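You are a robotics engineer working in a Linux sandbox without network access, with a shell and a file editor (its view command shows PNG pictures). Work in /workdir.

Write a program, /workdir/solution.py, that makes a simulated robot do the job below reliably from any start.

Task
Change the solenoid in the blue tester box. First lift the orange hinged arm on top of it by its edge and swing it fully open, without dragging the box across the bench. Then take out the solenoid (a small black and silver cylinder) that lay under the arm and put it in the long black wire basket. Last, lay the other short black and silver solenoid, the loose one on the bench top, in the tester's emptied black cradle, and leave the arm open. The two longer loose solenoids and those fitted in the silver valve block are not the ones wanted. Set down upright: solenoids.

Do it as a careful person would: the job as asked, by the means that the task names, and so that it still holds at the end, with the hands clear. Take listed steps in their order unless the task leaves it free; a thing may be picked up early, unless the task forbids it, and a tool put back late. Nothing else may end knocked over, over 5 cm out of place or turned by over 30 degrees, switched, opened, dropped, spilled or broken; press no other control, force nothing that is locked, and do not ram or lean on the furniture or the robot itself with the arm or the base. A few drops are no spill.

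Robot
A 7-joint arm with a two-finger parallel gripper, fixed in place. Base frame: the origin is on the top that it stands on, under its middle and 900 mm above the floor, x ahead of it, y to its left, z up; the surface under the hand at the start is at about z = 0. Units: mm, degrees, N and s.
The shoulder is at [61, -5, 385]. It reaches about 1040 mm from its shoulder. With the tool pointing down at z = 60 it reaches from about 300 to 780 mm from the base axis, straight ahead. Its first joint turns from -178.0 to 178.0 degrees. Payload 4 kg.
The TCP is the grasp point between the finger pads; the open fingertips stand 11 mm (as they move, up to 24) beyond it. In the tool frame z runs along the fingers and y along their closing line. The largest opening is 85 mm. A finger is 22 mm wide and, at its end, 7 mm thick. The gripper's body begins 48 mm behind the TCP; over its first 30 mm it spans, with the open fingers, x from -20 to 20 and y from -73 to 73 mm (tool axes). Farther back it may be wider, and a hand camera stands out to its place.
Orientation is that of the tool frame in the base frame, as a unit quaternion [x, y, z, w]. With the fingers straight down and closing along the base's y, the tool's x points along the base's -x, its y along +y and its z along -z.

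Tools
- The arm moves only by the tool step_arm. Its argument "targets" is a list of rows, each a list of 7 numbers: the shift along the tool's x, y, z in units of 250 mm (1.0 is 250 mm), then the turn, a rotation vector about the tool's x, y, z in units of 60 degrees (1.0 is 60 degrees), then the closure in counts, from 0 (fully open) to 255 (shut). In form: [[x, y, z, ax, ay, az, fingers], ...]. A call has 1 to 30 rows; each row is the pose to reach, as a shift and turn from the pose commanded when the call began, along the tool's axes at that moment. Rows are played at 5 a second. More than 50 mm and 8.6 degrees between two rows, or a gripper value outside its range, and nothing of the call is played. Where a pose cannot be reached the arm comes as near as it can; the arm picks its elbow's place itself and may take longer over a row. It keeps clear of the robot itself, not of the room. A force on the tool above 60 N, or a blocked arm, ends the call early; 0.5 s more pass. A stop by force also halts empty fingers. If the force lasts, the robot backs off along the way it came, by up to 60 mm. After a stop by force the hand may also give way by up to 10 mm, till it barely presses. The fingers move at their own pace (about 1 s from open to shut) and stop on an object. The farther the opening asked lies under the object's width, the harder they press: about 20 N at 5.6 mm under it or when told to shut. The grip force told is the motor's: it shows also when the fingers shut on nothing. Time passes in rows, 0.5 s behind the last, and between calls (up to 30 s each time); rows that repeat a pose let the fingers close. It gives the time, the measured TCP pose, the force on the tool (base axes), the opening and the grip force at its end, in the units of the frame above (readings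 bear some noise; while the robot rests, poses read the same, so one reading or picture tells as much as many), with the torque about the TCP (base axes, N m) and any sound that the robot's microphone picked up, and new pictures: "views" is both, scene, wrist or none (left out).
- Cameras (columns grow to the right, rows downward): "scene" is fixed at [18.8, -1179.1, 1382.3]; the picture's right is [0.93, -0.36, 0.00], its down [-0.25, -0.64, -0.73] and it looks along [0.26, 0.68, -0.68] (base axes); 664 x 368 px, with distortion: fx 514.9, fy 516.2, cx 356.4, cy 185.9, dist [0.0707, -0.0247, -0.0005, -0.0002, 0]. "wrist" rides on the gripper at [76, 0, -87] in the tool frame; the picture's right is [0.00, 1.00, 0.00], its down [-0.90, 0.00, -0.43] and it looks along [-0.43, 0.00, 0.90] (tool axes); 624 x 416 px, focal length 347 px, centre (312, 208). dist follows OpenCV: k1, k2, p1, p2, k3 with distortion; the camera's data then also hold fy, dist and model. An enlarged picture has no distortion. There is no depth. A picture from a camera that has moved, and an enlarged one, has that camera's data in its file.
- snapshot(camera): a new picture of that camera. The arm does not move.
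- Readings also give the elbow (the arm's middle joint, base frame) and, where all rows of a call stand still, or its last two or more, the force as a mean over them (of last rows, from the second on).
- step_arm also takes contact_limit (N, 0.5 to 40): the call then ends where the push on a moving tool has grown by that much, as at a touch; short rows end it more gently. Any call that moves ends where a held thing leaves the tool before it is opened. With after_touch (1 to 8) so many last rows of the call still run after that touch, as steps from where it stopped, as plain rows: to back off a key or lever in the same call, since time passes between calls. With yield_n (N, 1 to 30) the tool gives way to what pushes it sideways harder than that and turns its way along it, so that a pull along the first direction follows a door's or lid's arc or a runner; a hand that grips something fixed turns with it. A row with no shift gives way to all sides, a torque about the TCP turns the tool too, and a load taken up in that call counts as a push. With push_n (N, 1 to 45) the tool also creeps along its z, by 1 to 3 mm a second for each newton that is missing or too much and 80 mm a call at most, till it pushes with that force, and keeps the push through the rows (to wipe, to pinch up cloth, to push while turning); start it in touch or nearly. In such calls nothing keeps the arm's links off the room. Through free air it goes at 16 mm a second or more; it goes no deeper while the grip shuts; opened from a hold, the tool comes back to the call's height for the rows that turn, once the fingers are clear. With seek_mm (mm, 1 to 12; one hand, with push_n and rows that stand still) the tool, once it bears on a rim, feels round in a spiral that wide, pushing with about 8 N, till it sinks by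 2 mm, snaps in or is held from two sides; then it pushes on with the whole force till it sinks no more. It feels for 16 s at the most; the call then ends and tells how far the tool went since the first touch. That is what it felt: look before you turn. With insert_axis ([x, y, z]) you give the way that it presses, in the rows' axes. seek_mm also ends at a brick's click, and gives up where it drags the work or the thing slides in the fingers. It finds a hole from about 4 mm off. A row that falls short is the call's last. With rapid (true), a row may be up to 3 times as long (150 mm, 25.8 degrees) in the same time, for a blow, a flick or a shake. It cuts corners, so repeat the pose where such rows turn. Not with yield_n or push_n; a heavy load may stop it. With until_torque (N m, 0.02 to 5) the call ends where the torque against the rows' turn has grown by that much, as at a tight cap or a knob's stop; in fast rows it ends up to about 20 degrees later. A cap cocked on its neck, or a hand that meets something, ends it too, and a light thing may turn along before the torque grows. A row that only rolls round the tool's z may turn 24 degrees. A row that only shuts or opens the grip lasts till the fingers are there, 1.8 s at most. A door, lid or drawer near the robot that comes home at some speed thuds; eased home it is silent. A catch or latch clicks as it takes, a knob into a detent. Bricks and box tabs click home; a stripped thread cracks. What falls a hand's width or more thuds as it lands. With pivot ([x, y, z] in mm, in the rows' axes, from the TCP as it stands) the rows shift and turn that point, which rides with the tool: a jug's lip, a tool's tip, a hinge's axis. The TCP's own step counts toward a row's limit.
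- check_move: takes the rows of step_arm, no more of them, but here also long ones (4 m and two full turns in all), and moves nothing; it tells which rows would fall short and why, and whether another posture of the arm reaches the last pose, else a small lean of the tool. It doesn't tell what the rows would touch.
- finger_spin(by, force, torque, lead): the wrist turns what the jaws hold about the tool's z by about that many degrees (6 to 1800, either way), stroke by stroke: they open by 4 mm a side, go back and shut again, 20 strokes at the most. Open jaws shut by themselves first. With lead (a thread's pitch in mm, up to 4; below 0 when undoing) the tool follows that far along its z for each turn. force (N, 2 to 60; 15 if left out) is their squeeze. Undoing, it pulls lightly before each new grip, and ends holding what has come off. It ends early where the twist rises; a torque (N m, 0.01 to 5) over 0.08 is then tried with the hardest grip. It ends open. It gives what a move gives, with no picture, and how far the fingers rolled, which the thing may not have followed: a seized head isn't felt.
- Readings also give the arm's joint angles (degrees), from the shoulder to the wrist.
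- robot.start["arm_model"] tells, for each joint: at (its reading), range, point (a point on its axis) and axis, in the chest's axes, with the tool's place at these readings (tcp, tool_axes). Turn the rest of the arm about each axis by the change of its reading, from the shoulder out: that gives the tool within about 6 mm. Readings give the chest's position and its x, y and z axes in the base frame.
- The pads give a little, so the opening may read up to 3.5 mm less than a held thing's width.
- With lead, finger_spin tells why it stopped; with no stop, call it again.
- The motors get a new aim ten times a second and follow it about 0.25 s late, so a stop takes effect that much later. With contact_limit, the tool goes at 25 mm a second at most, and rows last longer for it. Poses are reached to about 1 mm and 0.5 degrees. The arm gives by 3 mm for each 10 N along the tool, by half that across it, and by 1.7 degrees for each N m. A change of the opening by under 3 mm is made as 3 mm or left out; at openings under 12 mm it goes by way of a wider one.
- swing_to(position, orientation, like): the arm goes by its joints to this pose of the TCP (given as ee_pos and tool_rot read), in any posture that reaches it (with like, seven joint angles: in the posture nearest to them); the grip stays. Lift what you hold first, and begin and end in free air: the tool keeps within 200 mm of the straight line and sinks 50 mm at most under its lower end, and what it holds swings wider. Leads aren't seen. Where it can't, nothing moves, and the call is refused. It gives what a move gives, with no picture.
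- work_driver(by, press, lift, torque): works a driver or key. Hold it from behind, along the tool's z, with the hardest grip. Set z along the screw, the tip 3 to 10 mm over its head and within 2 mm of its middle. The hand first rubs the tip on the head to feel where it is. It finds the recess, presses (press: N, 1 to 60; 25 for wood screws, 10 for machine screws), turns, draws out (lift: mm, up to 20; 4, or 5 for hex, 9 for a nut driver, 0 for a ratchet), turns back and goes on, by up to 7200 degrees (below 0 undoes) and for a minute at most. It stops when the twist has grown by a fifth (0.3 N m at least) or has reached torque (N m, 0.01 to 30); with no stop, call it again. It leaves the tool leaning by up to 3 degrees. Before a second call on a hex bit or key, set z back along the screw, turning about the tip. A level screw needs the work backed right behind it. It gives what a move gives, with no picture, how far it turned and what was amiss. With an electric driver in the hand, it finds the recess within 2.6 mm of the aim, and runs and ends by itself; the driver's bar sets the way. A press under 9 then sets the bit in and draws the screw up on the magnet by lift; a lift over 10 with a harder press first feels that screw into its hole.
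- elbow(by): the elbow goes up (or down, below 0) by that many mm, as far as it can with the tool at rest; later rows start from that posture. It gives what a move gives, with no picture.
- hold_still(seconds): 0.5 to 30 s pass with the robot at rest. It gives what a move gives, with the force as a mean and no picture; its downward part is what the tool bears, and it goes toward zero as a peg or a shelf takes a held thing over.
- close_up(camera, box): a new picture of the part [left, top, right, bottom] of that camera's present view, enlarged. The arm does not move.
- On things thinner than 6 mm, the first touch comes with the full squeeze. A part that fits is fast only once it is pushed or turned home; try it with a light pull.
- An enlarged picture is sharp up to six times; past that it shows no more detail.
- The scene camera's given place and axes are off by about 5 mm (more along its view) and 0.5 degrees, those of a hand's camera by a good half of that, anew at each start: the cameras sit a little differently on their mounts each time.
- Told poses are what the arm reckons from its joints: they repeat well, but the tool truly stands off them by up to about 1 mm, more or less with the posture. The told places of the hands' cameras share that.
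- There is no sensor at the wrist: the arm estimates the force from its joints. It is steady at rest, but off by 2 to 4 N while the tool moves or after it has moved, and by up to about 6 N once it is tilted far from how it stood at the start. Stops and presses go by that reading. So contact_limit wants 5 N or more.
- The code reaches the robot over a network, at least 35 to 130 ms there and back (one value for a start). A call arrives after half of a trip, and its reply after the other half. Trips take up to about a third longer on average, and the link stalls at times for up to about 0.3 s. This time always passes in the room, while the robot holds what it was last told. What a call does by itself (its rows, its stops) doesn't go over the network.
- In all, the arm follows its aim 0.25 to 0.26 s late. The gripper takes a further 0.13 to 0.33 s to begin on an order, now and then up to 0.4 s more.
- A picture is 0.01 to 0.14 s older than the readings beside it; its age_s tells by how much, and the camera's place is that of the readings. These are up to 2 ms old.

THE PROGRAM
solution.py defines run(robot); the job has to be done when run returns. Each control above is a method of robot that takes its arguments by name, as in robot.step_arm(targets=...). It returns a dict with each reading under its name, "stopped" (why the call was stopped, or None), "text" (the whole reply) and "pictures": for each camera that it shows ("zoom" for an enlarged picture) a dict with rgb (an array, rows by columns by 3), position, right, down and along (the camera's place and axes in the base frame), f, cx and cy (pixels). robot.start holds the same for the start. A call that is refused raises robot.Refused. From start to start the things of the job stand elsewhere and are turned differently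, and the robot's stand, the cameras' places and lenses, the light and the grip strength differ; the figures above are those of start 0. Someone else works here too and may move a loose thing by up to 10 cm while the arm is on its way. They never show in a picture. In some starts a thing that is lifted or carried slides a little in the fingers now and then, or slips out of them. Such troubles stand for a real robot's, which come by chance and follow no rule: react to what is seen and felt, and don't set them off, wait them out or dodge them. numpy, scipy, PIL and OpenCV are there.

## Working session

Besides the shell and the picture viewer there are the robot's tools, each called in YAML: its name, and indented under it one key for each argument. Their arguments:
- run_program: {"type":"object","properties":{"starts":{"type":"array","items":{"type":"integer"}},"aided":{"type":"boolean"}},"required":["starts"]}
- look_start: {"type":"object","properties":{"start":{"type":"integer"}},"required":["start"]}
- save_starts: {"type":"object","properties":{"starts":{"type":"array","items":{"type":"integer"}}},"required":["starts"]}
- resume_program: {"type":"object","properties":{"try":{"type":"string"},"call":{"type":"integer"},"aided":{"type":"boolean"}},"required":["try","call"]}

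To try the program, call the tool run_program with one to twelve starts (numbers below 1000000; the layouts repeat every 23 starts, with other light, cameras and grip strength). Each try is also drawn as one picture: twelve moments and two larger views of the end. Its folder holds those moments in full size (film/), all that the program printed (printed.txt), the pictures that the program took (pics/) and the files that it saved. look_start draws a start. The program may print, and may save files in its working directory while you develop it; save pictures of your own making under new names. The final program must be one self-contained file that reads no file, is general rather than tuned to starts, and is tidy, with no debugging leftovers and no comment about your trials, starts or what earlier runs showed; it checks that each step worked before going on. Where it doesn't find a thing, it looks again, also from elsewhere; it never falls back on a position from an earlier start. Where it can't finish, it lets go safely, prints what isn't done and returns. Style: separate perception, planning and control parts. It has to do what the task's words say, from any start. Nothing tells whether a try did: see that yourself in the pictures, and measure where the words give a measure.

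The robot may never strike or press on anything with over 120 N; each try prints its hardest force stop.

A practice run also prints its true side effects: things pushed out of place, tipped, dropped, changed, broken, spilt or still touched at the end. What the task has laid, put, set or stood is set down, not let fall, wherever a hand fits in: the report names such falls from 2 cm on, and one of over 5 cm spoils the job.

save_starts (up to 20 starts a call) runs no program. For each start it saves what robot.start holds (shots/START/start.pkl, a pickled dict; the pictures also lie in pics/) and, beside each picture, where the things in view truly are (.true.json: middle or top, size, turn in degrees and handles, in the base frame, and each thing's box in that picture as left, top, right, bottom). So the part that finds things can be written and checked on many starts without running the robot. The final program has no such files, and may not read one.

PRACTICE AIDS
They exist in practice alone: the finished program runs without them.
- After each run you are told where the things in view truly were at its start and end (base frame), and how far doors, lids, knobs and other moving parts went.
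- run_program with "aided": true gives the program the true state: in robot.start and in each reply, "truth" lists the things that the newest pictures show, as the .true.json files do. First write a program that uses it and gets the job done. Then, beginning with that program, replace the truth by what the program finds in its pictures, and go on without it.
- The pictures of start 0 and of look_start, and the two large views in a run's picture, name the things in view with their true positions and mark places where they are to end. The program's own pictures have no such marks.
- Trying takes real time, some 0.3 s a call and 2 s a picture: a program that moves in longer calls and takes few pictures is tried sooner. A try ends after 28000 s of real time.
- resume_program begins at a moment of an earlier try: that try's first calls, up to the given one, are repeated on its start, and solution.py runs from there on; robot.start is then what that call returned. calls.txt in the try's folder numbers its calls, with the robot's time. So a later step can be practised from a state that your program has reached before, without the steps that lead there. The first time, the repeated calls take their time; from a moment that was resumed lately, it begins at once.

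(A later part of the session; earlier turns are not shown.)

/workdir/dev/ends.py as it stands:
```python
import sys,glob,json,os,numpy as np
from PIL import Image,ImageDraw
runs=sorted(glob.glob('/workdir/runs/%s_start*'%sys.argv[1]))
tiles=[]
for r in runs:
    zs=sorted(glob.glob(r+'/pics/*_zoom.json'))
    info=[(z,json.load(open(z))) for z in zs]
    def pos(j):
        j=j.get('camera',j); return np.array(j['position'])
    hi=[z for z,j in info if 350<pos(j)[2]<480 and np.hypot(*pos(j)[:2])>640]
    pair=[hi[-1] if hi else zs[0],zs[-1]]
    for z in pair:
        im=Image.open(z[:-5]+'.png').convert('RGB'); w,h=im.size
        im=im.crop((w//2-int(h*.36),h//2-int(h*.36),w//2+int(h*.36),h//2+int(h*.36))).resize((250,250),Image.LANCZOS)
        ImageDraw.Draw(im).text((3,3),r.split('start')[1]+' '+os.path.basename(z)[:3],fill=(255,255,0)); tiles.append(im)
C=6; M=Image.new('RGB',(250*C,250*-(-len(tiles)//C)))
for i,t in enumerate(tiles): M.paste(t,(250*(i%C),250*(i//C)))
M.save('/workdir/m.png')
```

run_program:
  starts: [200,201,202,203,204,205,206,207,208,209,210,211]

```text
start 200: the program ran to its end; ended at 190 s after 93 calls; force stops 0; side effects: none; picture: runs/055_start200/film.png
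truly, at the start (base frame, mm): probe arm middle [455.0, 145.0, 115.0], turned to 0.1 degrees (shut -9.0, open 106.0); spare solenoid middle [444.0, 121.0, 94.0], turned -45.0 degrees; mesh basket top [898.0, -28.0, 5.0], turned -46.0 degrees; lock-up solenoid middle [269.0, -395.0, 16.0], turned -16.0 degrees; tester cradle top [438.0, 127.0, 79.0], turned -45.0 degrees; solenoid tester middle [438.0, 127.0, 60.0], turned -45.0 degrees; test key middle [438.0, 14.0, 35.0], slid to -0.0 (shut 0.0, open 2.0); tester on key middle [410.0, 42.0, 35.0], slid to -0.0 (shut 0.0, open 2.0); solenoid tester plug middle [617.0, 363.0, 200.0], turned -45.0 degrees
truly, at the end (base frame, mm): probe arm middle [494.0, 183.0, 152.0], turned to 106.0 degrees (shut -9.0, open 106.0); spare solenoid middle [857.0, 28.0, 19.0], turned -47.0 degrees; mesh basket top [898.0, -28.0, 5.0], turned -46.0 degrees; lock-up solenoid middle [438.0, 128.0, 95.0], turned -45.0 degrees; tester cradle top [438.0, 127.0, 79.0], turned -45.0 degrees; solenoid tester middle [438.0, 127.0, 60.0], turned -45.0 degrees; tester on key middle [410.0, 42.0, 35.0], slid to -0.0 (shut 0.0, open 2.0); test key middle [438.0, 14.0, 35.0], slid to -0.0 (shut 0.0, open 2.0); solenoid tester plug middle [617.0, 363.0, 200.0], turned -45.0 degrees; solenoid tester cord middle [558.0, 299.0, 38.0]; servo cover middle [269.0, -14.0, 6.0], turned -45.0 degrees; steel parts dish middle [368.0, -99.0, 21.0], turned -45.0 degrees; bath heat key middle [209.0, 294.0, 45.0], slid to -0.0 (shut 0.0, open 2.0); funnel middle [170.0, 85.0, 63.0], turned -45.0 degrees; bath lid middle [205.0, 431.0, 205.0], turned -45.0 degrees; ultrasonic bath plug middle [419.0, 561.0, 270.0], turned -45.0 degrees
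truly, parts that move: probe arm turns from -9 (shut) to 106 (open) degrees: 0.1 at the start, 0.1 to 106 on the way, 106 at the end; test key slides from 0 (shut) to 2 (open) mm: -0 at the start, -0 to -0 on the way, -0 at the end; tester on key slides from 0 (shut) to 2 (open) mm: -0 at the start, -0 to -0 on the way, -0 at the end; pliers handle turns from 0 (shut) to 24 (open) degrees: -0 at the start, -0 to -0 on the way, -0 at the end; bath heat key slides from 0 (shut) to 2 (open) mm: -0 at the start, -0 to -0 on the way, -0 at the end
Done: the old solenoid is in the basket, the new one in the cradle, and the orange arm is open.

start 201: the program ran to its end; ended at 190 s after 91 calls; force stops 0; side effects: none; picture: runs/055_start201/film.png
truly, at the start (base frame, mm): probe arm middle [526.0, 74.0, 115.0], turned to 0.1 degrees (shut -9.0, open 106.0); spare solenoid middle [515.0, 51.0, 94.0], turned -45.0 degrees; mesh basket top [969.0, -99.0, 5.0], turned -46.0 degrees; lock-up solenoid middle [327.0, -241.0, 16.0], turned -25.0 degrees; tester cradle top [509.0, 57.0, 79.0], turned -45.0 degrees; solenoid tester middle [509.0, 57.0, 60.0], turned -45.0 degrees; test key middle [509.0, -57.0, 35.0], slid to -0.0 (shut 0.0, open 2.0); tester on key middle [480.0, -29.0, 35.0], slid to -0.0 (shut 0.0, open 2.0); steel parts dish middle [438.0, -170.0, 21.0], turned -45.0 degrees; servo cover middle [339.0, -85.0, 6.0], turned -45.0 degrees
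truly, at the end (base frame, mm): probe arm middle [564.0, 112.0, 152.0], turned to 106.0 degrees (shut -9.0, open 106.0); spare solenoid middle [935.0, -40.0, 19.0], turned -57.0 degrees; lock-up solenoid middle [510.0, 56.0, 95.0], turned -45.0 degrees; tester cradle top [509.0, 57.0, 79.0], turned -45.0 degrees; solenoid tester middle [509.0, 57.0, 60.0], turned -45.0 degrees; tester on key middle [480.0, -29.0, 35.0], slid to -0.0 (shut 0.0, open 2.0); test key middle [509.0, -57.0, 35.0], slid to -0.0 (shut 0.0, open 2.0); solenoid tester plug middle [688.0, 292.0, 200.0], turned -45.0 degrees; solenoid tester cord middle [628.0, 229.0, 38.0]; servo cover middle [339.0, -85.0, 6.0], turned -45.0 degrees; steel parts dish middle [438.0, -170.0, 21.0], turned -45.0 degrees; bath heat key middle [280.0, 224.0, 45.0], slid to -0.0 (shut 0.0, open 2.0); funnel middle [240.0, 14.0, 63.0], turned -45.0 degrees; bath lid middle [276.0, 361.0, 205.0], turned -45.0 degrees
truly, parts that move: probe arm turns from -9 (shut) to 106 (open) degrees: 0.1 at the start, 0.1 to 106 on the way, 106 at the end; test key slides from 0 (shut) to 2 (open) mm: -0 at the start, -0 to -0 on the way, -0 at the end; tester on key slides from 0 (shut) to 2 (open) mm: -0 at the start, -0 to -0 on the way, -0 at the end; bath heat key slides from 0 (shut) to 2 (open) mm: -0 at the start, -0 to -0 on the way, -0 at the end
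Done: the old solenoid is in the basket, the new one in the cradle, and the orange arm is open.

start 202: the program ran to its end; ended at 184 s after 87 calls; force stops 0; side effects: none; picture: runs/055_start202/film.png
truly, at the start (base frame, mm): probe arm middle [562.0, 39.0, 115.0], turned to 0.1 degrees (shut -9.0, open 106.0); spare solenoid middle [550.0, 15.0, 94.0], turned -45.0 degrees; lock-up solenoid middle [298.0, -355.0, 16.0], turned -119.0 degrees; tester cradle top [544.0, 21.0, 79.0], turned -45.0 degrees; solenoid tester middle [544.0, 21.0, 60.0], turned -45.0 degrees; ultrasonic bath plug middle [525.0, 455.0, 270.0], turned -45.0 degrees; bath lid middle [311.0, 325.0, 205.0], turned -45.0 degrees; solenoid tester plug middle [723.0, 257.0, 200.0], turned -45.0 degrees; ultrasonic bath cord middle [482.0, 439.0, 68.0]; ultrasonic bath middle [311.0, 325.0, 93.0], turned -45.0 degrees; bath heat key middle [315.0, 188.0, 45.0], slid to -0.0 (shut 0.0, open 2.0); bath start key middle [287.0, 217.0, 45.0], slid to -0.0 (shut 0.0, open 2.0); solenoid tester cord middle [664.0, 193.0, 38.0]
truly, at the end (base frame, mm): probe arm middle [600.0, 77.0, 152.0], turned to 106.0 degrees (shut -9.0, open 106.0); spare solenoid middle [907.0, -87.0, 19.0], turned -43.0 degrees; lock-up solenoid middle [543.0, 21.0, 95.0], turned 135.0 degrees; tester cradle top [544.0, 21.0, 79.0], turned -45.0 degrees; solenoid tester middle [544.0, 21.0, 60.0], turned -45.0 degrees; tester on key middle [516.0, -64.0, 35.0], slid to -0.0 (shut 0.0, open 2.0); test key middle [544.0, -92.0, 35.0], slid to -0.0 (shut 0.0, open 2.0); solenoid tester plug middle [723.0, 257.0, 200.0], turned -45.0 degrees; solenoid tester cord middle [664.0, 193.0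, 38.0]; servo cover middle [375.0, -120.0, 6.0], turned -45.0 degrees; steel parts dish middle [474.0, -205.0, 21.0], turned -45.0 degrees; bath heat key middle [315.0, 188.0, 45.0], slid to -0.0 (shut 0.0, open 2.0); funnel middle [276.0, -21.0, 63.0], turned -45.0 degrees; bath lid middle [311.0, 325.0, 205.0], turned -45.0 degrees; bath start key middle [287.0, 217.0, 45.0], slid to -0.0 (shut 0.0, open 2.0); ultrasonic bath plug middle [525.0, 455.0, 270.0], turned -45.0 degrees
truly, parts that move: probe arm turns from -9 (shut) to 106 (open) degrees: 0.1 at the start, 0.1 to 106 on the way, 106 at the end; bath heat key slides from 0 (shut) to 2 (open) mm: -0 at the start, -0 to -0 on the way, -0 at the end; bath start key slides from 0 (shut) to 2 (open) mm: -0 at the start, -0 to -0 on the way, -0 at the end; tester on key slides from 0 (shut) to 2 (open) mm: -0 at the start, -0 to -0 on the way, -0 at the end; test key slides from 0 (shut) to 2 (open) mm: -0 at the start, -0 to -0 on the way, -0 at the end
Done: the old solenoid is in the basket, the new one in the cradle, and the orange arm is open.

start 203: the program ran to its end; ended at 332 s after 158 calls; force stops 0; side effects: lockup solenoid was dropped, not set down; lock-up solenoid was let fall 10 cm into its place; picture: runs/055_start203/film.png
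truly, at the start (base frame, mm): probe arm middle [562.0, 109.0, 115.0], turned to 0.1 degrees (shut -9.0, open 106.0); spare solenoid middle [550.0, 86.0, 94.0], turned -45.0 degrees; mesh basket top [871.0, -94.0, 5.0], turned -83.0 degrees; lock-up solenoid middle [433.0, -320.0, 16.0], turned 41.0 degrees; tester cradle top [544.0, 92.0, 79.0], turned -45.0 degrees; solenoid tester middle [544.0, 92.0, 60.0], turned -45.0 degrees; test key middle [544.0, -22.0, 35.0], slid to -0.0 (shut 0.0, open 2.0); tester on key middle [516.0, 7.0, 35.0], slid to -0.0 (shut 0.0, open 2.0); steel parts dish middle [474.0, -134.0, 21.0], turned -45.0 degrees; servo cover middle [375.0, -49.0, 6.0], turned -45.0 degrees; valve body bolt middle [743.0, -264.0, 4.0], turned 175.0 degrees; valve body bolt middle [738.0, -279.0, 4.0], turned 178.0 degrees; spacer sleeve middle [695.0, -328.0, 4.0], turned -45.0 degrees; valve body bolt middle [735.0, -299.0, 4.0], turned -156.0 degrees
truly, at the end (base frame, mm): probe arm middle [600.0, 147.0, 152.0], turned to 106.0 degrees (shut -9.0, open 106.0); spare solenoid middle [882.0, -75.0, 19.0], turned -79.0 degrees; mesh basket top [871.0, -94.0, 5.0], turned -83.0 degrees; lock-up solenoid middle [546.0, 94.0, 95.0], turned -45.0 degrees; tester cradle top [544.0, 92.0, 79.0], turned -45.0 degrees; solenoid tester middle [544.0, 92.0, 60.0], turned -45.0 degrees; tester on key middle [516.0, 7.0, 35.0], slid to -0.0 (shut 0.0, open 2.0); test key middle [544.0, -22.0, 35.0], slid to -0.0 (shut 0.0, open 2.0); solenoid tester plug middle [723.0, 328.0, 200.0], turned -45.0 degrees; solenoid tester cord middle [664.0, 264.0, 38.0]; servo cover middle [375.0, -49.0, 6.0], turned -45.0 degrees; steel parts dish middle [474.0, -134.0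, 21.0], turned -45.0 degrees; bath heat key middle [315.0, 259.0, 45.0], slid to -0.0 (shut 0.0, open 2.0); funnel middle [276.0, 50.0, 63.0], turned -45.0 degrees; bath lid middle [311.0, 396.0, 205.0], turned -45.0 degrees; mesh basket middle [871.0, -94.0, 72.0], turned -83.0 degrees
truly, parts that move: probe arm turns from -9 (shut) to 106 (open) degrees: 0.1 at the start, 0.1 to 106 on the way, 106 at the end; test key slides from 0 (shut) to 2 (open) mm: -0 at the start, -0 to -0 on the way, -0 at the end; tester on key slides from 0 (shut) to 2 (open) mm: -0 at the start, -0 to -0 on the way, -0 at the end; pliers handle turns from 0 (shut) to 24 (open) degrees: -0 at the start, -0 to -0 on the way, -0 at the end; bath heat key slides from 0 (shut) to 2 (open) mm: -0 at the start, -0 to -0 on the way, -0 at the end
Trying again: the solenoid slipped out of the fingers.
Trying again: the solenoid slipped out of the fingers.
Done: the old solenoid is in the basket, the new one in the cradle, and the orange arm is open.

start 204: the program ran to its end; ended at 186 s after 88 calls; force stops 0; side effects: none; picture: runs/055_start204/film.png
truly, at the start (base frame, mm): probe arm middle [526.0, 74.0, 115.0], turned to 0.1 degrees (shut -9.0, open 106.0); spare solenoid middle [515.0, 51.0, 94.0], turned -45.0 degrees; mesh basket top [819.0, -159.0, 5.0], turned 122.0 degrees; lock-up solenoid middle [480.0, -381.0, 16.0], turned -89.0 degrees; tester cradle top [509.0, 57.0, 79.0], turned -45.0 degrees; solenoid tester middle [509.0, 57.0, 60.0], turned -45.0 degrees; steel parts dish middle [438.0, -170.0, 21.0], turned -45.0 degrees; test key middle [509.0, -57.0, 35.0], slid to -0.0 (shut 0.0, open 2.0); tester on key middle [480.0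, -29.0, 35.0], slid to -0.0 (shut 0.0, open 2.0); spacer sleeve middle [659.0, -364.0, 4.0], turned -45.0 degrees
truly, at the end (base frame, mm): probe arm middle [564.0, 112.0, 152.0], turned to 106.0 degrees (shut -9.0, open 106.0); spare solenoid middle [764.0, -115.0, 19.0], turned -60.0 degrees; mesh basket top [819.0, -159.0, 5.0], turned 122.0 degrees; lock-up solenoid middle [508.0, 58.0, 95.0], turned -45.0 degrees; tester cradle top [509.0, 57.0, 79.0], turned -45.0 degrees; solenoid tester middle [509.0, 57.0, 60.0], turned -45.0 degrees; tester on key middle [480.0, -29.0, 35.0], slid to -0.0 (shut 0.0, open 2.0); test key middle [509.0, -57.0, 35.0], slid to -0.0 (shut 0.0, open 2.0); solenoid tester plug middle [688.0, 292.0, 200.0], turned -45.0 degrees; solenoid tester cord middle [628.0, 229.0, 38.0]; servo cover middle [339.0, -85.0, 6.0], turned -45.0 degrees; steel parts dish middle [438.0, -170.0, 21.0], turned -45.0 degrees; bath heat key middle [280.0, 224.0, 45.0], slid to -0.0 (shut 0.0, open 2.0); funnel middle [240.0, 14.0, 63.0], turned -45.0 degrees; bath lid middle [276.0, 361.0, 205.0], turned -45.0 degrees
truly, parts that move: probe arm turns from -9 (shut) to 106 (open) degrees: 0.1 at the start, 0.1 to 106 on the way, 106 at the end; test key slides from 0 (shut) to 2 (open) mm: -0 at the start, -0 to -0 on the way, -0 at the end; tester on key slides from 0 (shut) to 2 (open) mm: -0 at the start, -0 to -0 on the way, -0 at the end; bath heat key slides from 0 (shut) to 2 (open) mm: -0 at the start, -0 to -0 on the way, -0 at the end; pliers handle turns from 0 (shut) to 24 (open) degrees: -0 at the start, -0 to -0 on the way, -0 at the end
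Done: the old solenoid is in the basket, the new one in the cradle, and the orange arm is open.

start 205: the program ran to its end; ended at 184 s after 89 calls; force stops 0; side effects: none; picture: runs/055_start205/film.png
truly, at the start (base frame, mm): probe arm middle [562.0, 39.0, 115.0], turned to 0.1 degrees (shut -9.0, open 106.0); spare solenoid middle [550.0, 15.0, 94.0], turned -45.0 degrees; mesh basket top [870.0, -45.0, 5.0], turned 137.0 degrees; lock-up solenoid middle [376.0, -497.0, 16.0], turned -130.0 degrees; tester cradle top [544.0, 21.0, 79.0], turned -45.0 degrees; solenoid tester middle [544.0, 21.0, 60.0], turned -45.0 degrees; steel parts dish middle [474.0, -205.0, 21.0], turned -45.0 degrees; servo cover middle [375.0, -120.0, 6.0], turned -45.0 degrees
truly, at the end (base frame, mm): probe arm middle [600.0, 77.0, 152.0], turned to 106.0 degrees (shut -9.0, open 106.0); spare solenoid middle [805.0, -13.0, 20.0], turned -45.0 degrees; mesh basket top [870.0, -45.0, 5.0], turned 137.0 degrees; lock-up solenoid middle [545.0, 23.0, 95.0], turned -45.0 degrees; tester cradle top [544.0, 21.0, 79.0], turned -45.0 degrees; solenoid tester middle [544.0, 21.0, 60.0], turned -45.0 degrees; tester on key middle [516.0, -64.0, 35.0], slid to -0.0 (shut 0.0, open 2.0); test key middle [544.0, -92.0, 35.0], slid to -0.0 (shut 0.0, open 2.0); solenoid tester cord middle [664.0, 193.0, 38.0]; servo cover middle [375.0, -120.0, 6.0], turned -45.0 degrees; steel parts dish middle [474.0, -205.0, 21.0], turned -45.0 degrees; bath heat key middle [315.0, 188.0, 45.0], slid to -0.0 (shut 0.0, open 2.0); funnel middle [276.0, -21.0, 63.0], turned -45.0 degrees; bath lid middle [311.0, 325.0, 205.0], turned -45.0 degrees; mesh basket middle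 [870.0, -45.0, 72.0], turned 137.0 degrees; ultrasonic bath plug middle [525.0, 455.0, 270.0], turned -45.0 degrees
truly, parts that move: probe arm turns from -9 (shut) to 106 (open) degrees: 0.1 at the start, 0.1 to 106 on the way, 106 at the end; tester on key slides from 0 (shut) to 2 (open) mm: -0 at the start, -0 to -0 on the way, -0 at the end; test key slides from 0 (shut) to 2 (open) mm: -0 at the start, -0 to -0 on the way, -0 at the end; bath heat key slides from 0 (shut) to 2 (open) mm: -0 at the start, -0 to -0 on the way, -0 at the end; pliers handle turns from 0 (shut) to 24 (open) degrees: -0 at the start, -0 to -0 on the way, -0 at the end
Done: the old solenoid is in the basket, the new one in the cradle, and the orange arm is open.

start 206: the program ran to its end; ended at 183 s after 84 calls; force stops 0; side effects: none; picture: runs/055_start206/film.png
truly, at the start (base frame, mm): probe arm middle [370.0, 474.0, 115.0], turned to 0.1 degrees (shut -9.0, open 106.0); spare solenoid middle [378.0, 450.0, 94.0], turned 0.0 degrees; mesh basket top [779.0, 474.0, 5.0], turned -171.0 degrees; lock-up solenoid middle [367.0, 100.0, 16.0], turned -127.0 degrees; tester cradle top [370.0, 450.0, 79.0], turned 0.0 degrees; solenoid tester middle [370.0, 450.0, 60.0], turned 0.0 degrees; tester on key middle [410.0, 369.0, 35.0], slid to -0.0 (shut 0.0, open 2.0); test key middle [450.0, 369.0, 35.0], slid to -0.0 (shut 0.0, open 2.0)
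truly, at the end (base frame, mm): probe arm middle [370.0, 528.0, 152.0], turned to 106.0 degrees (shut -9.0, open 106.0); spare solenoid middle [707.0, 475.0, 19.0], turned 6.0 degrees; mesh basket top [779.0, 474.0, 5.0], turned -171.0 degrees; lock-up solenoid middle [370.0, 449.0, 95.0], turned 0.0 degrees; tester cradle top [370.0, 450.0, 79.0], turned 0.0 degrees; solenoid tester middle [370.0, 450.0, 60.0], turned 0.0 degrees; tester on key middle [410.0, 369.0, 35.0], slid to -0.0 (shut 0.0, open 2.0); test key middle [450.0, 369.0, 35.0], slid to -0.0 (shut 0.0, open 2.0); solenoid tester plug middle [330.0, 743.0, 200.0], turned 0.0 degrees; solenoid tester cord middle [333.0, 656.0, 38.0]; servo cover middle [350.0, 230.0, 6.0], turned 0.0 degrees; steel parts dish middle [480.0, 240.0, 21.0], turned 0.0 degrees; bath heat key middle [90.0, 406.0, 45.0], slid to -0.0 (shut 0.0, open 2.0); funnel middle [210.0, 230.0, 63.0], turned 0.0 degrees; bath lid middle [-10.0, 500.0, 205.0], turned 0.0 degrees; bath start key middle [50.0, 406.0, 45.0], slid to -0.0 (shut 0.0, open 2.0)
truly, parts that move: probe arm turns from -9 (shut) to 106 (open) degrees: 0.1 at the start, 0.1 to 106 on the way, 106 at the end; tester on key slides from 0 (shut) to 2 (open) mm: -0 at the start, -0 to -0 on the way, -0 at the end; test key slides from 0 (shut) to 2 (open) mm: -0 at the start, -0 to -0 on the way, -0 at the end; bath heat key slides from 0 (shut) to 2 (open) mm: -0 at the start, -0 to -0 on the way, -0 at the end; bath start key slides from 0 (shut) to 2 (open) mm: -0 at the start, -0 to -0 on the way, -0 at the end; pliers handle turns from 0 (shut) to 24 (open) degrees: -0 at the start, -0 to -0 on the way, -0 at the end
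Done: the old solenoid is in the basket, the new one in the cradle, and the orange arm is open.

start 207: the program ran to its end; ended at 181 s after 86 calls; force stops 0; side effects: none; picture: runs/055_start207/film.png
truly, at the start (base frame, mm): probe arm middle [455.0, 215.0, 115.0], turned to 0.1 degrees (shut -9.0, open 106.0); spare solenoid middle [444.0, 192.0, 94.0], turned -45.0 degrees; mesh basket top [802.0, -19.0, 5.0], turned 173.0 degrees; lock-up solenoid middle [335.0, -179.0, 16.0], turned -96.0 degrees; tester cradle top [438.0, 198.0, 79.0], turned -45.0 degrees; solenoid tester middle [438.0, 198.0, 60.0], turned -45.0 degrees; bath lid middle [205.0, 502.0, 205.0], turned -45.0 degrees; bath heat key middle [209.0, 365.0, 45.0], slid to -0.0 (shut 0.0, open 2.0); ultrasonic bath plug middle [419.0, 632.0, 270.0], turned -45.0 degrees; solenoid tester plug middle [617.0, 434.0, 200.0], turned -45.0 degrees; bath start key middle [181.0, 393.0, 45.0], slid to -0.0 (shut 0.0, open 2.0); tester on key middle [410.0, 113.0, 35.0], slid to -0.0 (shut 0.0, open 2.0); funnel middle [170.0, 156.0, 63.0], turned -45.0 degrees; ultrasonic bath middle [205.0, 502.0, 93.0], turned -45.0 degrees; test key middle [438.0, 84.0, 35.0], slid to -0.0 (shut 0.0, open 2.0); solenoid tester cord middle [558.0, 370.0, 38.0]
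truly, at the end (base frame, mm): probe arm middle [494.0, 254.0, 152.0], turned to 106.0 degrees (shut -9.0, open 106.0); spare solenoid middle [770.0, -45.0, 19.0], turned -5.0 degrees; mesh basket top [802.0, -19.0, 5.0], turned 173.0 degrees; lock-up solenoid middle [438.0, 198.0, 95.0], turned 135.0 degrees; tester cradle top [438.0, 198.0, 79.0], turned -45.0 degrees; solenoid tester middle [438.0, 198.0, 60.0], turned -45.0 degrees; tester on key middle [410.0, 113.0, 35.0], slid to -0.0 (shut 0.0, open 2.0); test key middle [438.0, 84.0, 35.0], slid to -0.0 (shut 0.0, open 2.0); solenoid tester plug middle [617.0, 434.0, 200.0], turned -45.0 degrees; solenoid tester cord middle [558.0, 370.0, 38.0]; servo cover middle [269.0, 57.0, 6.0], turned -45.0 degrees; steel parts dish middle [368.0, -28.0, 21.0], turned -45.0 degrees; bath heat key middle [209.0, 365.0, 45.0], slid to -0.0 (shut 0.0, open 2.0); funnel middle [170.0, 156.0, 63.0], turned -45.0 degrees; bath lid middle [205.0, 502.0, 205.0], turned -45.0 degrees; bath start key middle [181.0, 393.0, 45.0], slid to -0.0 (shut 0.0, open 2.0)
truly, parts that move: probe arm turns from -9 (shut) to 106 (open) degrees: 0.1 at the start, 0.1 to 106 on the way, 106 at the end; bath heat key slides from 0 (shut) to 2 (open) mm: -0 at the start, -0 to -0 on the way, -0 at the end; bath start key slides from 0 (shut) to 2 (open) mm: -0 at the start, -0 to -0 on the way, -0 at the end; tester on key slides from 0 (shut) to 2 (open) mm: -0 at the start, -0 to -0 on the way, -0 at the end; test key slides from 0 (shut) to 2 (open) mm: -0 at the start, -0 to -0 on the way, -0 at the end; pliers handle turns from 0 (shut) to 24 (open) degrees: -0 at the start, -0 to -0 on the way, -0 at the end
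Done: the old solenoid is in the basket, the new one in the cradle, and the orange arm is open.

start 208: the program ran to its end; ended at 182 s after 85 calls; force stops 0; side effects: none; picture: runs/055_start208/film.png
truly, at the start (base frame, mm): probe arm middle [526.0, 74.0, 115.0], turned to 0.1 degrees (shut -9.0, open 106.0); spare solenoid middle [515.0, 51.0, 94.0], turned -45.0 degrees; mesh basket top [868.0, -75.0, 5.0], turned -57.0 degrees; lock-up solenoid middle [219.0, -417.0, 16.0], turned -57.0 degrees; tester cradle top [509.0, 57.0, 79.0], turned -45.0 degrees; solenoid tester middle [509.0, 57.0, 60.0], turned -45.0 degrees; bath lid middle [276.0, 361.0, 205.0], turned -45.0 degrees; ultrasonic bath plug middle [490.0, 490.0, 270.0], turned -45.0 degrees; solenoid tester plug middle [688.0, 292.0, 200.0], turned -45.0 degrees; ultrasonic bath middle [276.0, 361.0, 93.0], turned -45.0 degrees; ultrasonic bath cord middle [447.0, 474.0, 68.0]
truly, at the end (base frame, mm): probe arm middle [564.0, 112.0, 152.0], turned to 106.0 degrees (shut -9.0, open 106.0); spare solenoid middle [828.0, -26.0, 19.0], turned -57.0 degrees; mesh basket top [868.0, -75.0, 5.0], turned -57.0 degrees; lock-up solenoid middle [509.0, 55.0, 95.0], turned -45.0 degrees; tester cradle top [509.0, 57.0, 79.0], turned -45.0 degrees; solenoid tester middle [509.0, 57.0, 60.0], turned -45.0 degrees; tester on key middle [480.0, -29.0, 35.0], slid to -0.0 (shut 0.0, open 2.0); test key middle [509.0, -57.0, 35.0], slid to -0.0 (shut 0.0, open 2.0); solenoid tester cord middle [628.0, 229.0, 38.0]; servo cover middle [339.0, -85.0, 6.0], turned -45.0 degrees; steel parts dish middle [438.0, -170.0, 21.0], turned -45.0 degrees; bath heat key middle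 [280.0, 224.0, 45.0], slid to -0.0 (shut 0.0, open 2.0); funnel middle [240.0, 14.0, 63.0], turned -45.0 degrees; bath lid middle [276.0, 361.0, 205.0], turned -45.0 degrees; ultrasonic bath plug middle [490.0, 490.0, 270.0], turned -45.0 degrees
truly, parts that move: probe arm turns from -9 (shut) to 106 (open) degrees: 0.1 at the start, 0.1 to 106 on the way, 106 at the end; tester on key slides from 0 (shut) to 2 (open) mm: -0 at the start, -0 to -0 on the way, -0 at the end; test key slides from 0 (shut) to 2 (open) mm: -0 at the start, -0 to -0 on the way, -0 at the end; bath heat key slides from 0 (shut) to 2 (open) mm: -0 at the start, -0 to -0 on the way, -0 at the end
Done: the old solenoid is in the basket, the new one in the cradle, and the orange arm is open.

start 209: the program ran to its end; ended at 226 s after 110 calls; force stops 0; side effects: none; picture: runs/055_start209/film.png
truly, at the start (base frame, mm): probe arm middle [526.0, 74.0, 115.0], turned to 0.1 degrees (shut -9.0, open 106.0); spare solenoid middle [515.0, 51.0, 94.0], turned -45.0 degrees; mesh basket top [920.0, -75.0, 5.0], turned -38.0 degrees; lock-up solenoid middle [302.0, -225.0, 16.0], turned 80.0 degrees; tester cradle top [509.0, 57.0, 79.0], turned -45.0 degrees; solenoid tester middle [509.0, 57.0, 60.0], turned -45.0 degrees
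truly, at the end (base frame, mm): probe arm middle [564.0, 112.0, 152.0], turned to 106.0 degrees (shut -9.0, open 106.0); spare solenoid middle [869.0, -24.0, 19.0], turned -48.0 degrees; lock-up solenoid middle [508.0, 55.0, 95.0], turned -45.0 degrees; tester cradle top [509.0, 57.0, 79.0], turned -45.0 degrees; solenoid tester middle [509.0, 57.0, 60.0], turned -45.0 degrees; tester on key middle [480.0, -29.0, 35.0], slid to -0.0 (shut 0.0, open 2.0); test key middle [509.0, -57.0, 35.0], slid to -0.0 (shut 0.0, open 2.0); solenoid tester plug middle [688.0, 292.0, 200.0], turned -45.0 degrees; solenoid tester cord middle [628.0, 229.0, 38.0]; servo cover middle [339.0, -85.0, 6.0], turned -45.0 degrees; steel parts dish middle [438.0, -170.0, 21.0], turned -45.0 degrees; bath heat key middle [280.0, 224.0, 45.0], slid to -0.0 (shut 0.0, open 2.0); funnel middle [240.0, 14.0, 63.0], turned -45.0 degrees; bath lid middle [276.0, 361.0, 205.0], turned -45.0 degrees
truly, parts that move: probe arm turns from -9 (shut) to 106 (open) degrees: 0.1 at the start, 0.1 to 106 on the way, 106 at the end; tester on key slides from 0 (shut) to 2 (open) mm: -0 at the start, -0 to -0 on the way, -0 at the end; test key slides from 0 (shut) to 2 (open) mm: -0 at the start, -0 to -0 on the way, -0 at the end; bath heat key slides from 0 (shut) to 2 (open) mm: -0 at the start, -0 to -0 on the way, -0 at the end
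Trying again: the new solenoid is no longer where it was.
Done: the old solenoid is in the basket, the new one in the cradle, and the orange arm is open.

start 210: the program ran to its end; ended at 190 s after 93 calls; force stops 0; side effects: none; picture: runs/055_start210/film.png
truly, at the start (base frame, mm): probe arm middle [562.0, 109.0, 115.0], turned to 0.1 degrees (shut -9.0, open 106.0); spare solenoid middle [550.0, 86.0, 94.0], turned -45.0 degrees; mesh basket top [952.0, -55.0, 5.0], turned 149.0 degrees; lock-up solenoid middle [218.0, -317.0, 16.0], turned -9.0 degrees; tester cradle top [544.0, 92.0, 79.0], turned -45.0 degrees; solenoid tester middle [544.0, 92.0, 60.0], turned -45.0 degrees; steel parts dish middle [474.0, -134.0, 21.0], turned -45.0 degrees
truly, at the end (base frame, mm): probe arm middle [600.0, 147.0, 152.0], turned to 106.0 degrees (shut -9.0, open 106.0); spare solenoid middle [893.0, -11.0, 19.0], turned -33.0 degrees; mesh basket top [952.0, -55.0, 5.0], turned 149.0 degrees; lock-up solenoid middle [544.0, 93.0, 95.0], turned -45.0 degrees; tester cradle top [544.0, 92.0, 79.0], turned -45.0 degrees; solenoid tester middle [544.0, 92.0, 60.0], turned -45.0 degrees; tester on key middle [516.0, 7.0, 35.0], slid to -0.0 (shut 0.0, open 2.0); test key middle [544.0, -22.0, 35.0], slid to -0.0 (shut 0.0, open 2.0); solenoid tester plug middle [723.0, 328.0, 200.0], turned -45.0 degrees; solenoid tester cord middle [664.0, 264.0, 38.0]; servo cover middle [375.0, -49.0, 6.0], turned -45.0 degrees; steel parts dish middle [474.0, -134.0, 21.0], turned -45.0 degrees; bath heat key middle [315.0, 259.0, 45.0], slid to -0.0 (shut 0.0, open 2.0); funnel middle [276.0, 50.0, 63.0], turned -45.0 degrees; bath lid middle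 [311.0, 396.0, 205.0], turned -45.0 degrees; ultrasonic bath plug middle [525.0, 526.0, 270.0], turned -45.0 degrees
truly, parts that move: probe arm turns from -9 (shut) to 106 (open) degrees: 0.1 at the start, 0.1 to 106 on the way, 106 at the end; tester on key slides from 0 (shut) to 2 (open) mm: -0 at the start, -0 to -0 on the way, -0 at the end; test key slides from 0 (shut) to 2 (open) mm: -0 at the start, -0 to -0 on the way, -0 at the end; bath heat key slides from 0 (shut) to 2 (open) mm: -0 at the start, -0 to -0 on the way, -0 at the end
Done: the old solenoid is in the basket, the new one in the cradle, and the orange arm is open.

start 211: the program ran to its end; ended at 187 s after 90 calls; force stops 0; side effects: none; picture: runs/055_start211/film.png
truly, at the start (base frame, mm): probe arm middle [597.0, 74.0, 115.0], turned to 0.1 degrees (shut -9.0, open 106.0); spare solenoid middle [586.0, 51.0, 94.0], turned -45.0 degrees; mesh basket top [916.0, -106.0, 5.0], turned -30.0 degrees; lock-up solenoid middle [294.0, -270.0, 16.0], turned -81.0 degrees; tester cradle top [580.0, 57.0, 79.0], turned -45.0 degrees; solenoid tester middle [580.0, 57.0, 60.0], turned -45.0 degrees
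truly, at the end (base frame, mm): probe arm middle [635.0, 112.0, 152.0], turned to 106.0 degrees (shut -9.0, open 106.0); spare solenoid middle [860.0, -60.0, 20.0], turned -37.0 degrees; mesh basket top [916.0, -106.0, 5.0], turned -30.0 degrees; lock-up solenoid middle [581.0, 58.0, 95.0], turned -45.0 degrees; tester cradle top [580.0, 57.0, 79.0], turned -45.0 degrees; solenoid tester middle [580.0, 57.0, 60.0], turned -45.0 degrees; tester on key middle [551.0, -29.0, 35.0], slid to -0.0 (shut 0.0, open 2.0); test key middle [579.0, -57.0, 35.0], slid to -0.0 (shut 0.0, open 2.0); solenoid tester plug middle [759.0, 292.0, 200.0], turned -45.0 degrees; solenoid tester cord middle [699.0, 229.0, 38.0]; servo cover middle [410.0, -85.0, 6.0], turned -45.0 degrees; steel parts dish middle [509.0, -170.0, 21.0], turned -45.0 degrees; bath heat key middle [351.0, 224.0, 45.0], slid to -0.0 (shut 0.0, open 2.0); funnel middle [311.0, 14.0, 63.0], turned -45.0 degrees; bath lid middle [346.0, 361.0, 205.0], turned -45.0 degrees; ultrasonic bath plug middle [561.0, 490.0, 270.0], turned -45.0 degrees
truly, parts that move: probe arm turns from -9 (shut) to 106 (open) degrees: 0.1 at the start, 0.1 to 106 on the way, 106 at the end; tester on key slides from 0 (shut) to 2 (open) mm: -0 at the start, -0 to -0 on the way, -0 at the end; test key slides from 0 (shut) to 2 (open) mm: -0 at the start, -0 to -0 on the way, -0 at the end; bath heat key slides from 0 (shut) to 2 (open) mm: -0 at the start, -0 to -0 on the way, -0 at the end
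Done: the old solenoid is in the basket, the new one in the cradle, and the orange arm is open.
```

```bash
cd /workdir/dev; python ends.py 055; cmp ../solution.py bak/final_055.py && echo same; wc ../solution.py; ls ../runs/055_start203 ../runs/055_start203/film; cat ../runs/055_start203/printed.txt
```

```text
same
  2335  13541 120188 ../solution.py
../runs/055_start203:
calls.txt
film
film.png
pics
printed.txt
solution.py

../runs/055_start203/film:
00_0s.png
01_15s.png
02_44s.png
03_61s.png
04_80s.png
05_109s.png
06_126s.png
07_158s.png
08_184s.png
09_221s.png
10_282s.png
11_332s.png
Trying again: the solenoid slipped out of the fingers.
Trying again: the solenoid slipped out of the fingers.
Done: the old solenoid is in the basket, the new one in the cradle, and the orange arm is open.
```

```bash
cd /workdir; cat runs/055_start203/calls.txt | cut -c1-220 | tail -90
```

```text
69 147.2 s step_arm
70 150.2 s step_arm
71 152.4 s step_arm
72 154.0 s step_arm
73 156.0 s step_arm
74 158.2 s step_arm
75 159.5 s step_arm
76 159.6 s close_up
77 161.5 s snapshot
78 161.7 s close_up
79 163.8 s close_up
80 167.0 s step_arm
81 168.0 s step_arm
82 168.1 s close_up
83 172.0 s step_arm
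84 172.1 s close_up
85 177.0 s step_arm
86 179.0 s step_arm
87 179.0 s close_up
88 184.5 s step_arm
89 186.4 s step_arm
90 191.2 s step_arm
91 195.2 s step_arm
92 195.3 s close_up
93 196.9 s step_arm
94 200.1 s step_arm
95 202.9 s step_arm
96 204.9 s step_arm
97 209.7 s step_arm
98 214.5 s step_arm
99 219.3 s step_arm
100 221.1 s step_arm
101 221.2 s snapshot
102 221.6 s close_up
103 223.8 s step_arm
104 225.0 s step_arm
105 227.0 s step_arm
106 229.0 s step_arm
107 230.7 s step_arm
108 232.5 s step_arm
109 234.3 s step_arm
110 237.2 s step_arm
111 237.3 s close_up
112 244.2 s step_arm
113 246.1 s step_arm
114 246.2 s close_up
115 251.2 s step_arm
116 252.9 s step_arm
117 253.0 s close_up
118 257.4 s step_arm
119 259.4 s step_arm
120 259.4 s close_up
121 261.1 s step_arm
122 264.3 s step_arm
123 267.1 s step_arm
124 269.1 s step_arm
125 271.4 s step_arm
126 272.4 s step_arm
127 274.4 s step_arm
128 275.4 s step_arm
129 275.5 s close_up
130 282.4 s step_arm
131 284.4 s step_arm
132 285.4 s step_arm
133 285.5 s close_up
134 290.4 s step_arm
135 292.2 s step_arm
136 293.2 s step_arm
137 293.3 s close_up
138 297.2 s step_arm
139 299.2 s step_arm
140 299.3 s close_up
141 301.0 s step_arm
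142 304.2 s step_arm
143 307.2 s step_arm
144 309.2 s step_arm
145 313.4 s step_arm
146 313.5 s snapshot
147 313.9 s close_up
148 315.8 s step_arm
149 317.0 s step_arm
150 319.0 s step_arm
151 320.8 s step_arm
152 322.6 s step_arm
153 324.3 s step_arm
154 326.1 s step_arm
155 328.1 s step_arm
156 328.2 s close_up
157 330.1 s snapshot
158 331.9 s step_arm
```

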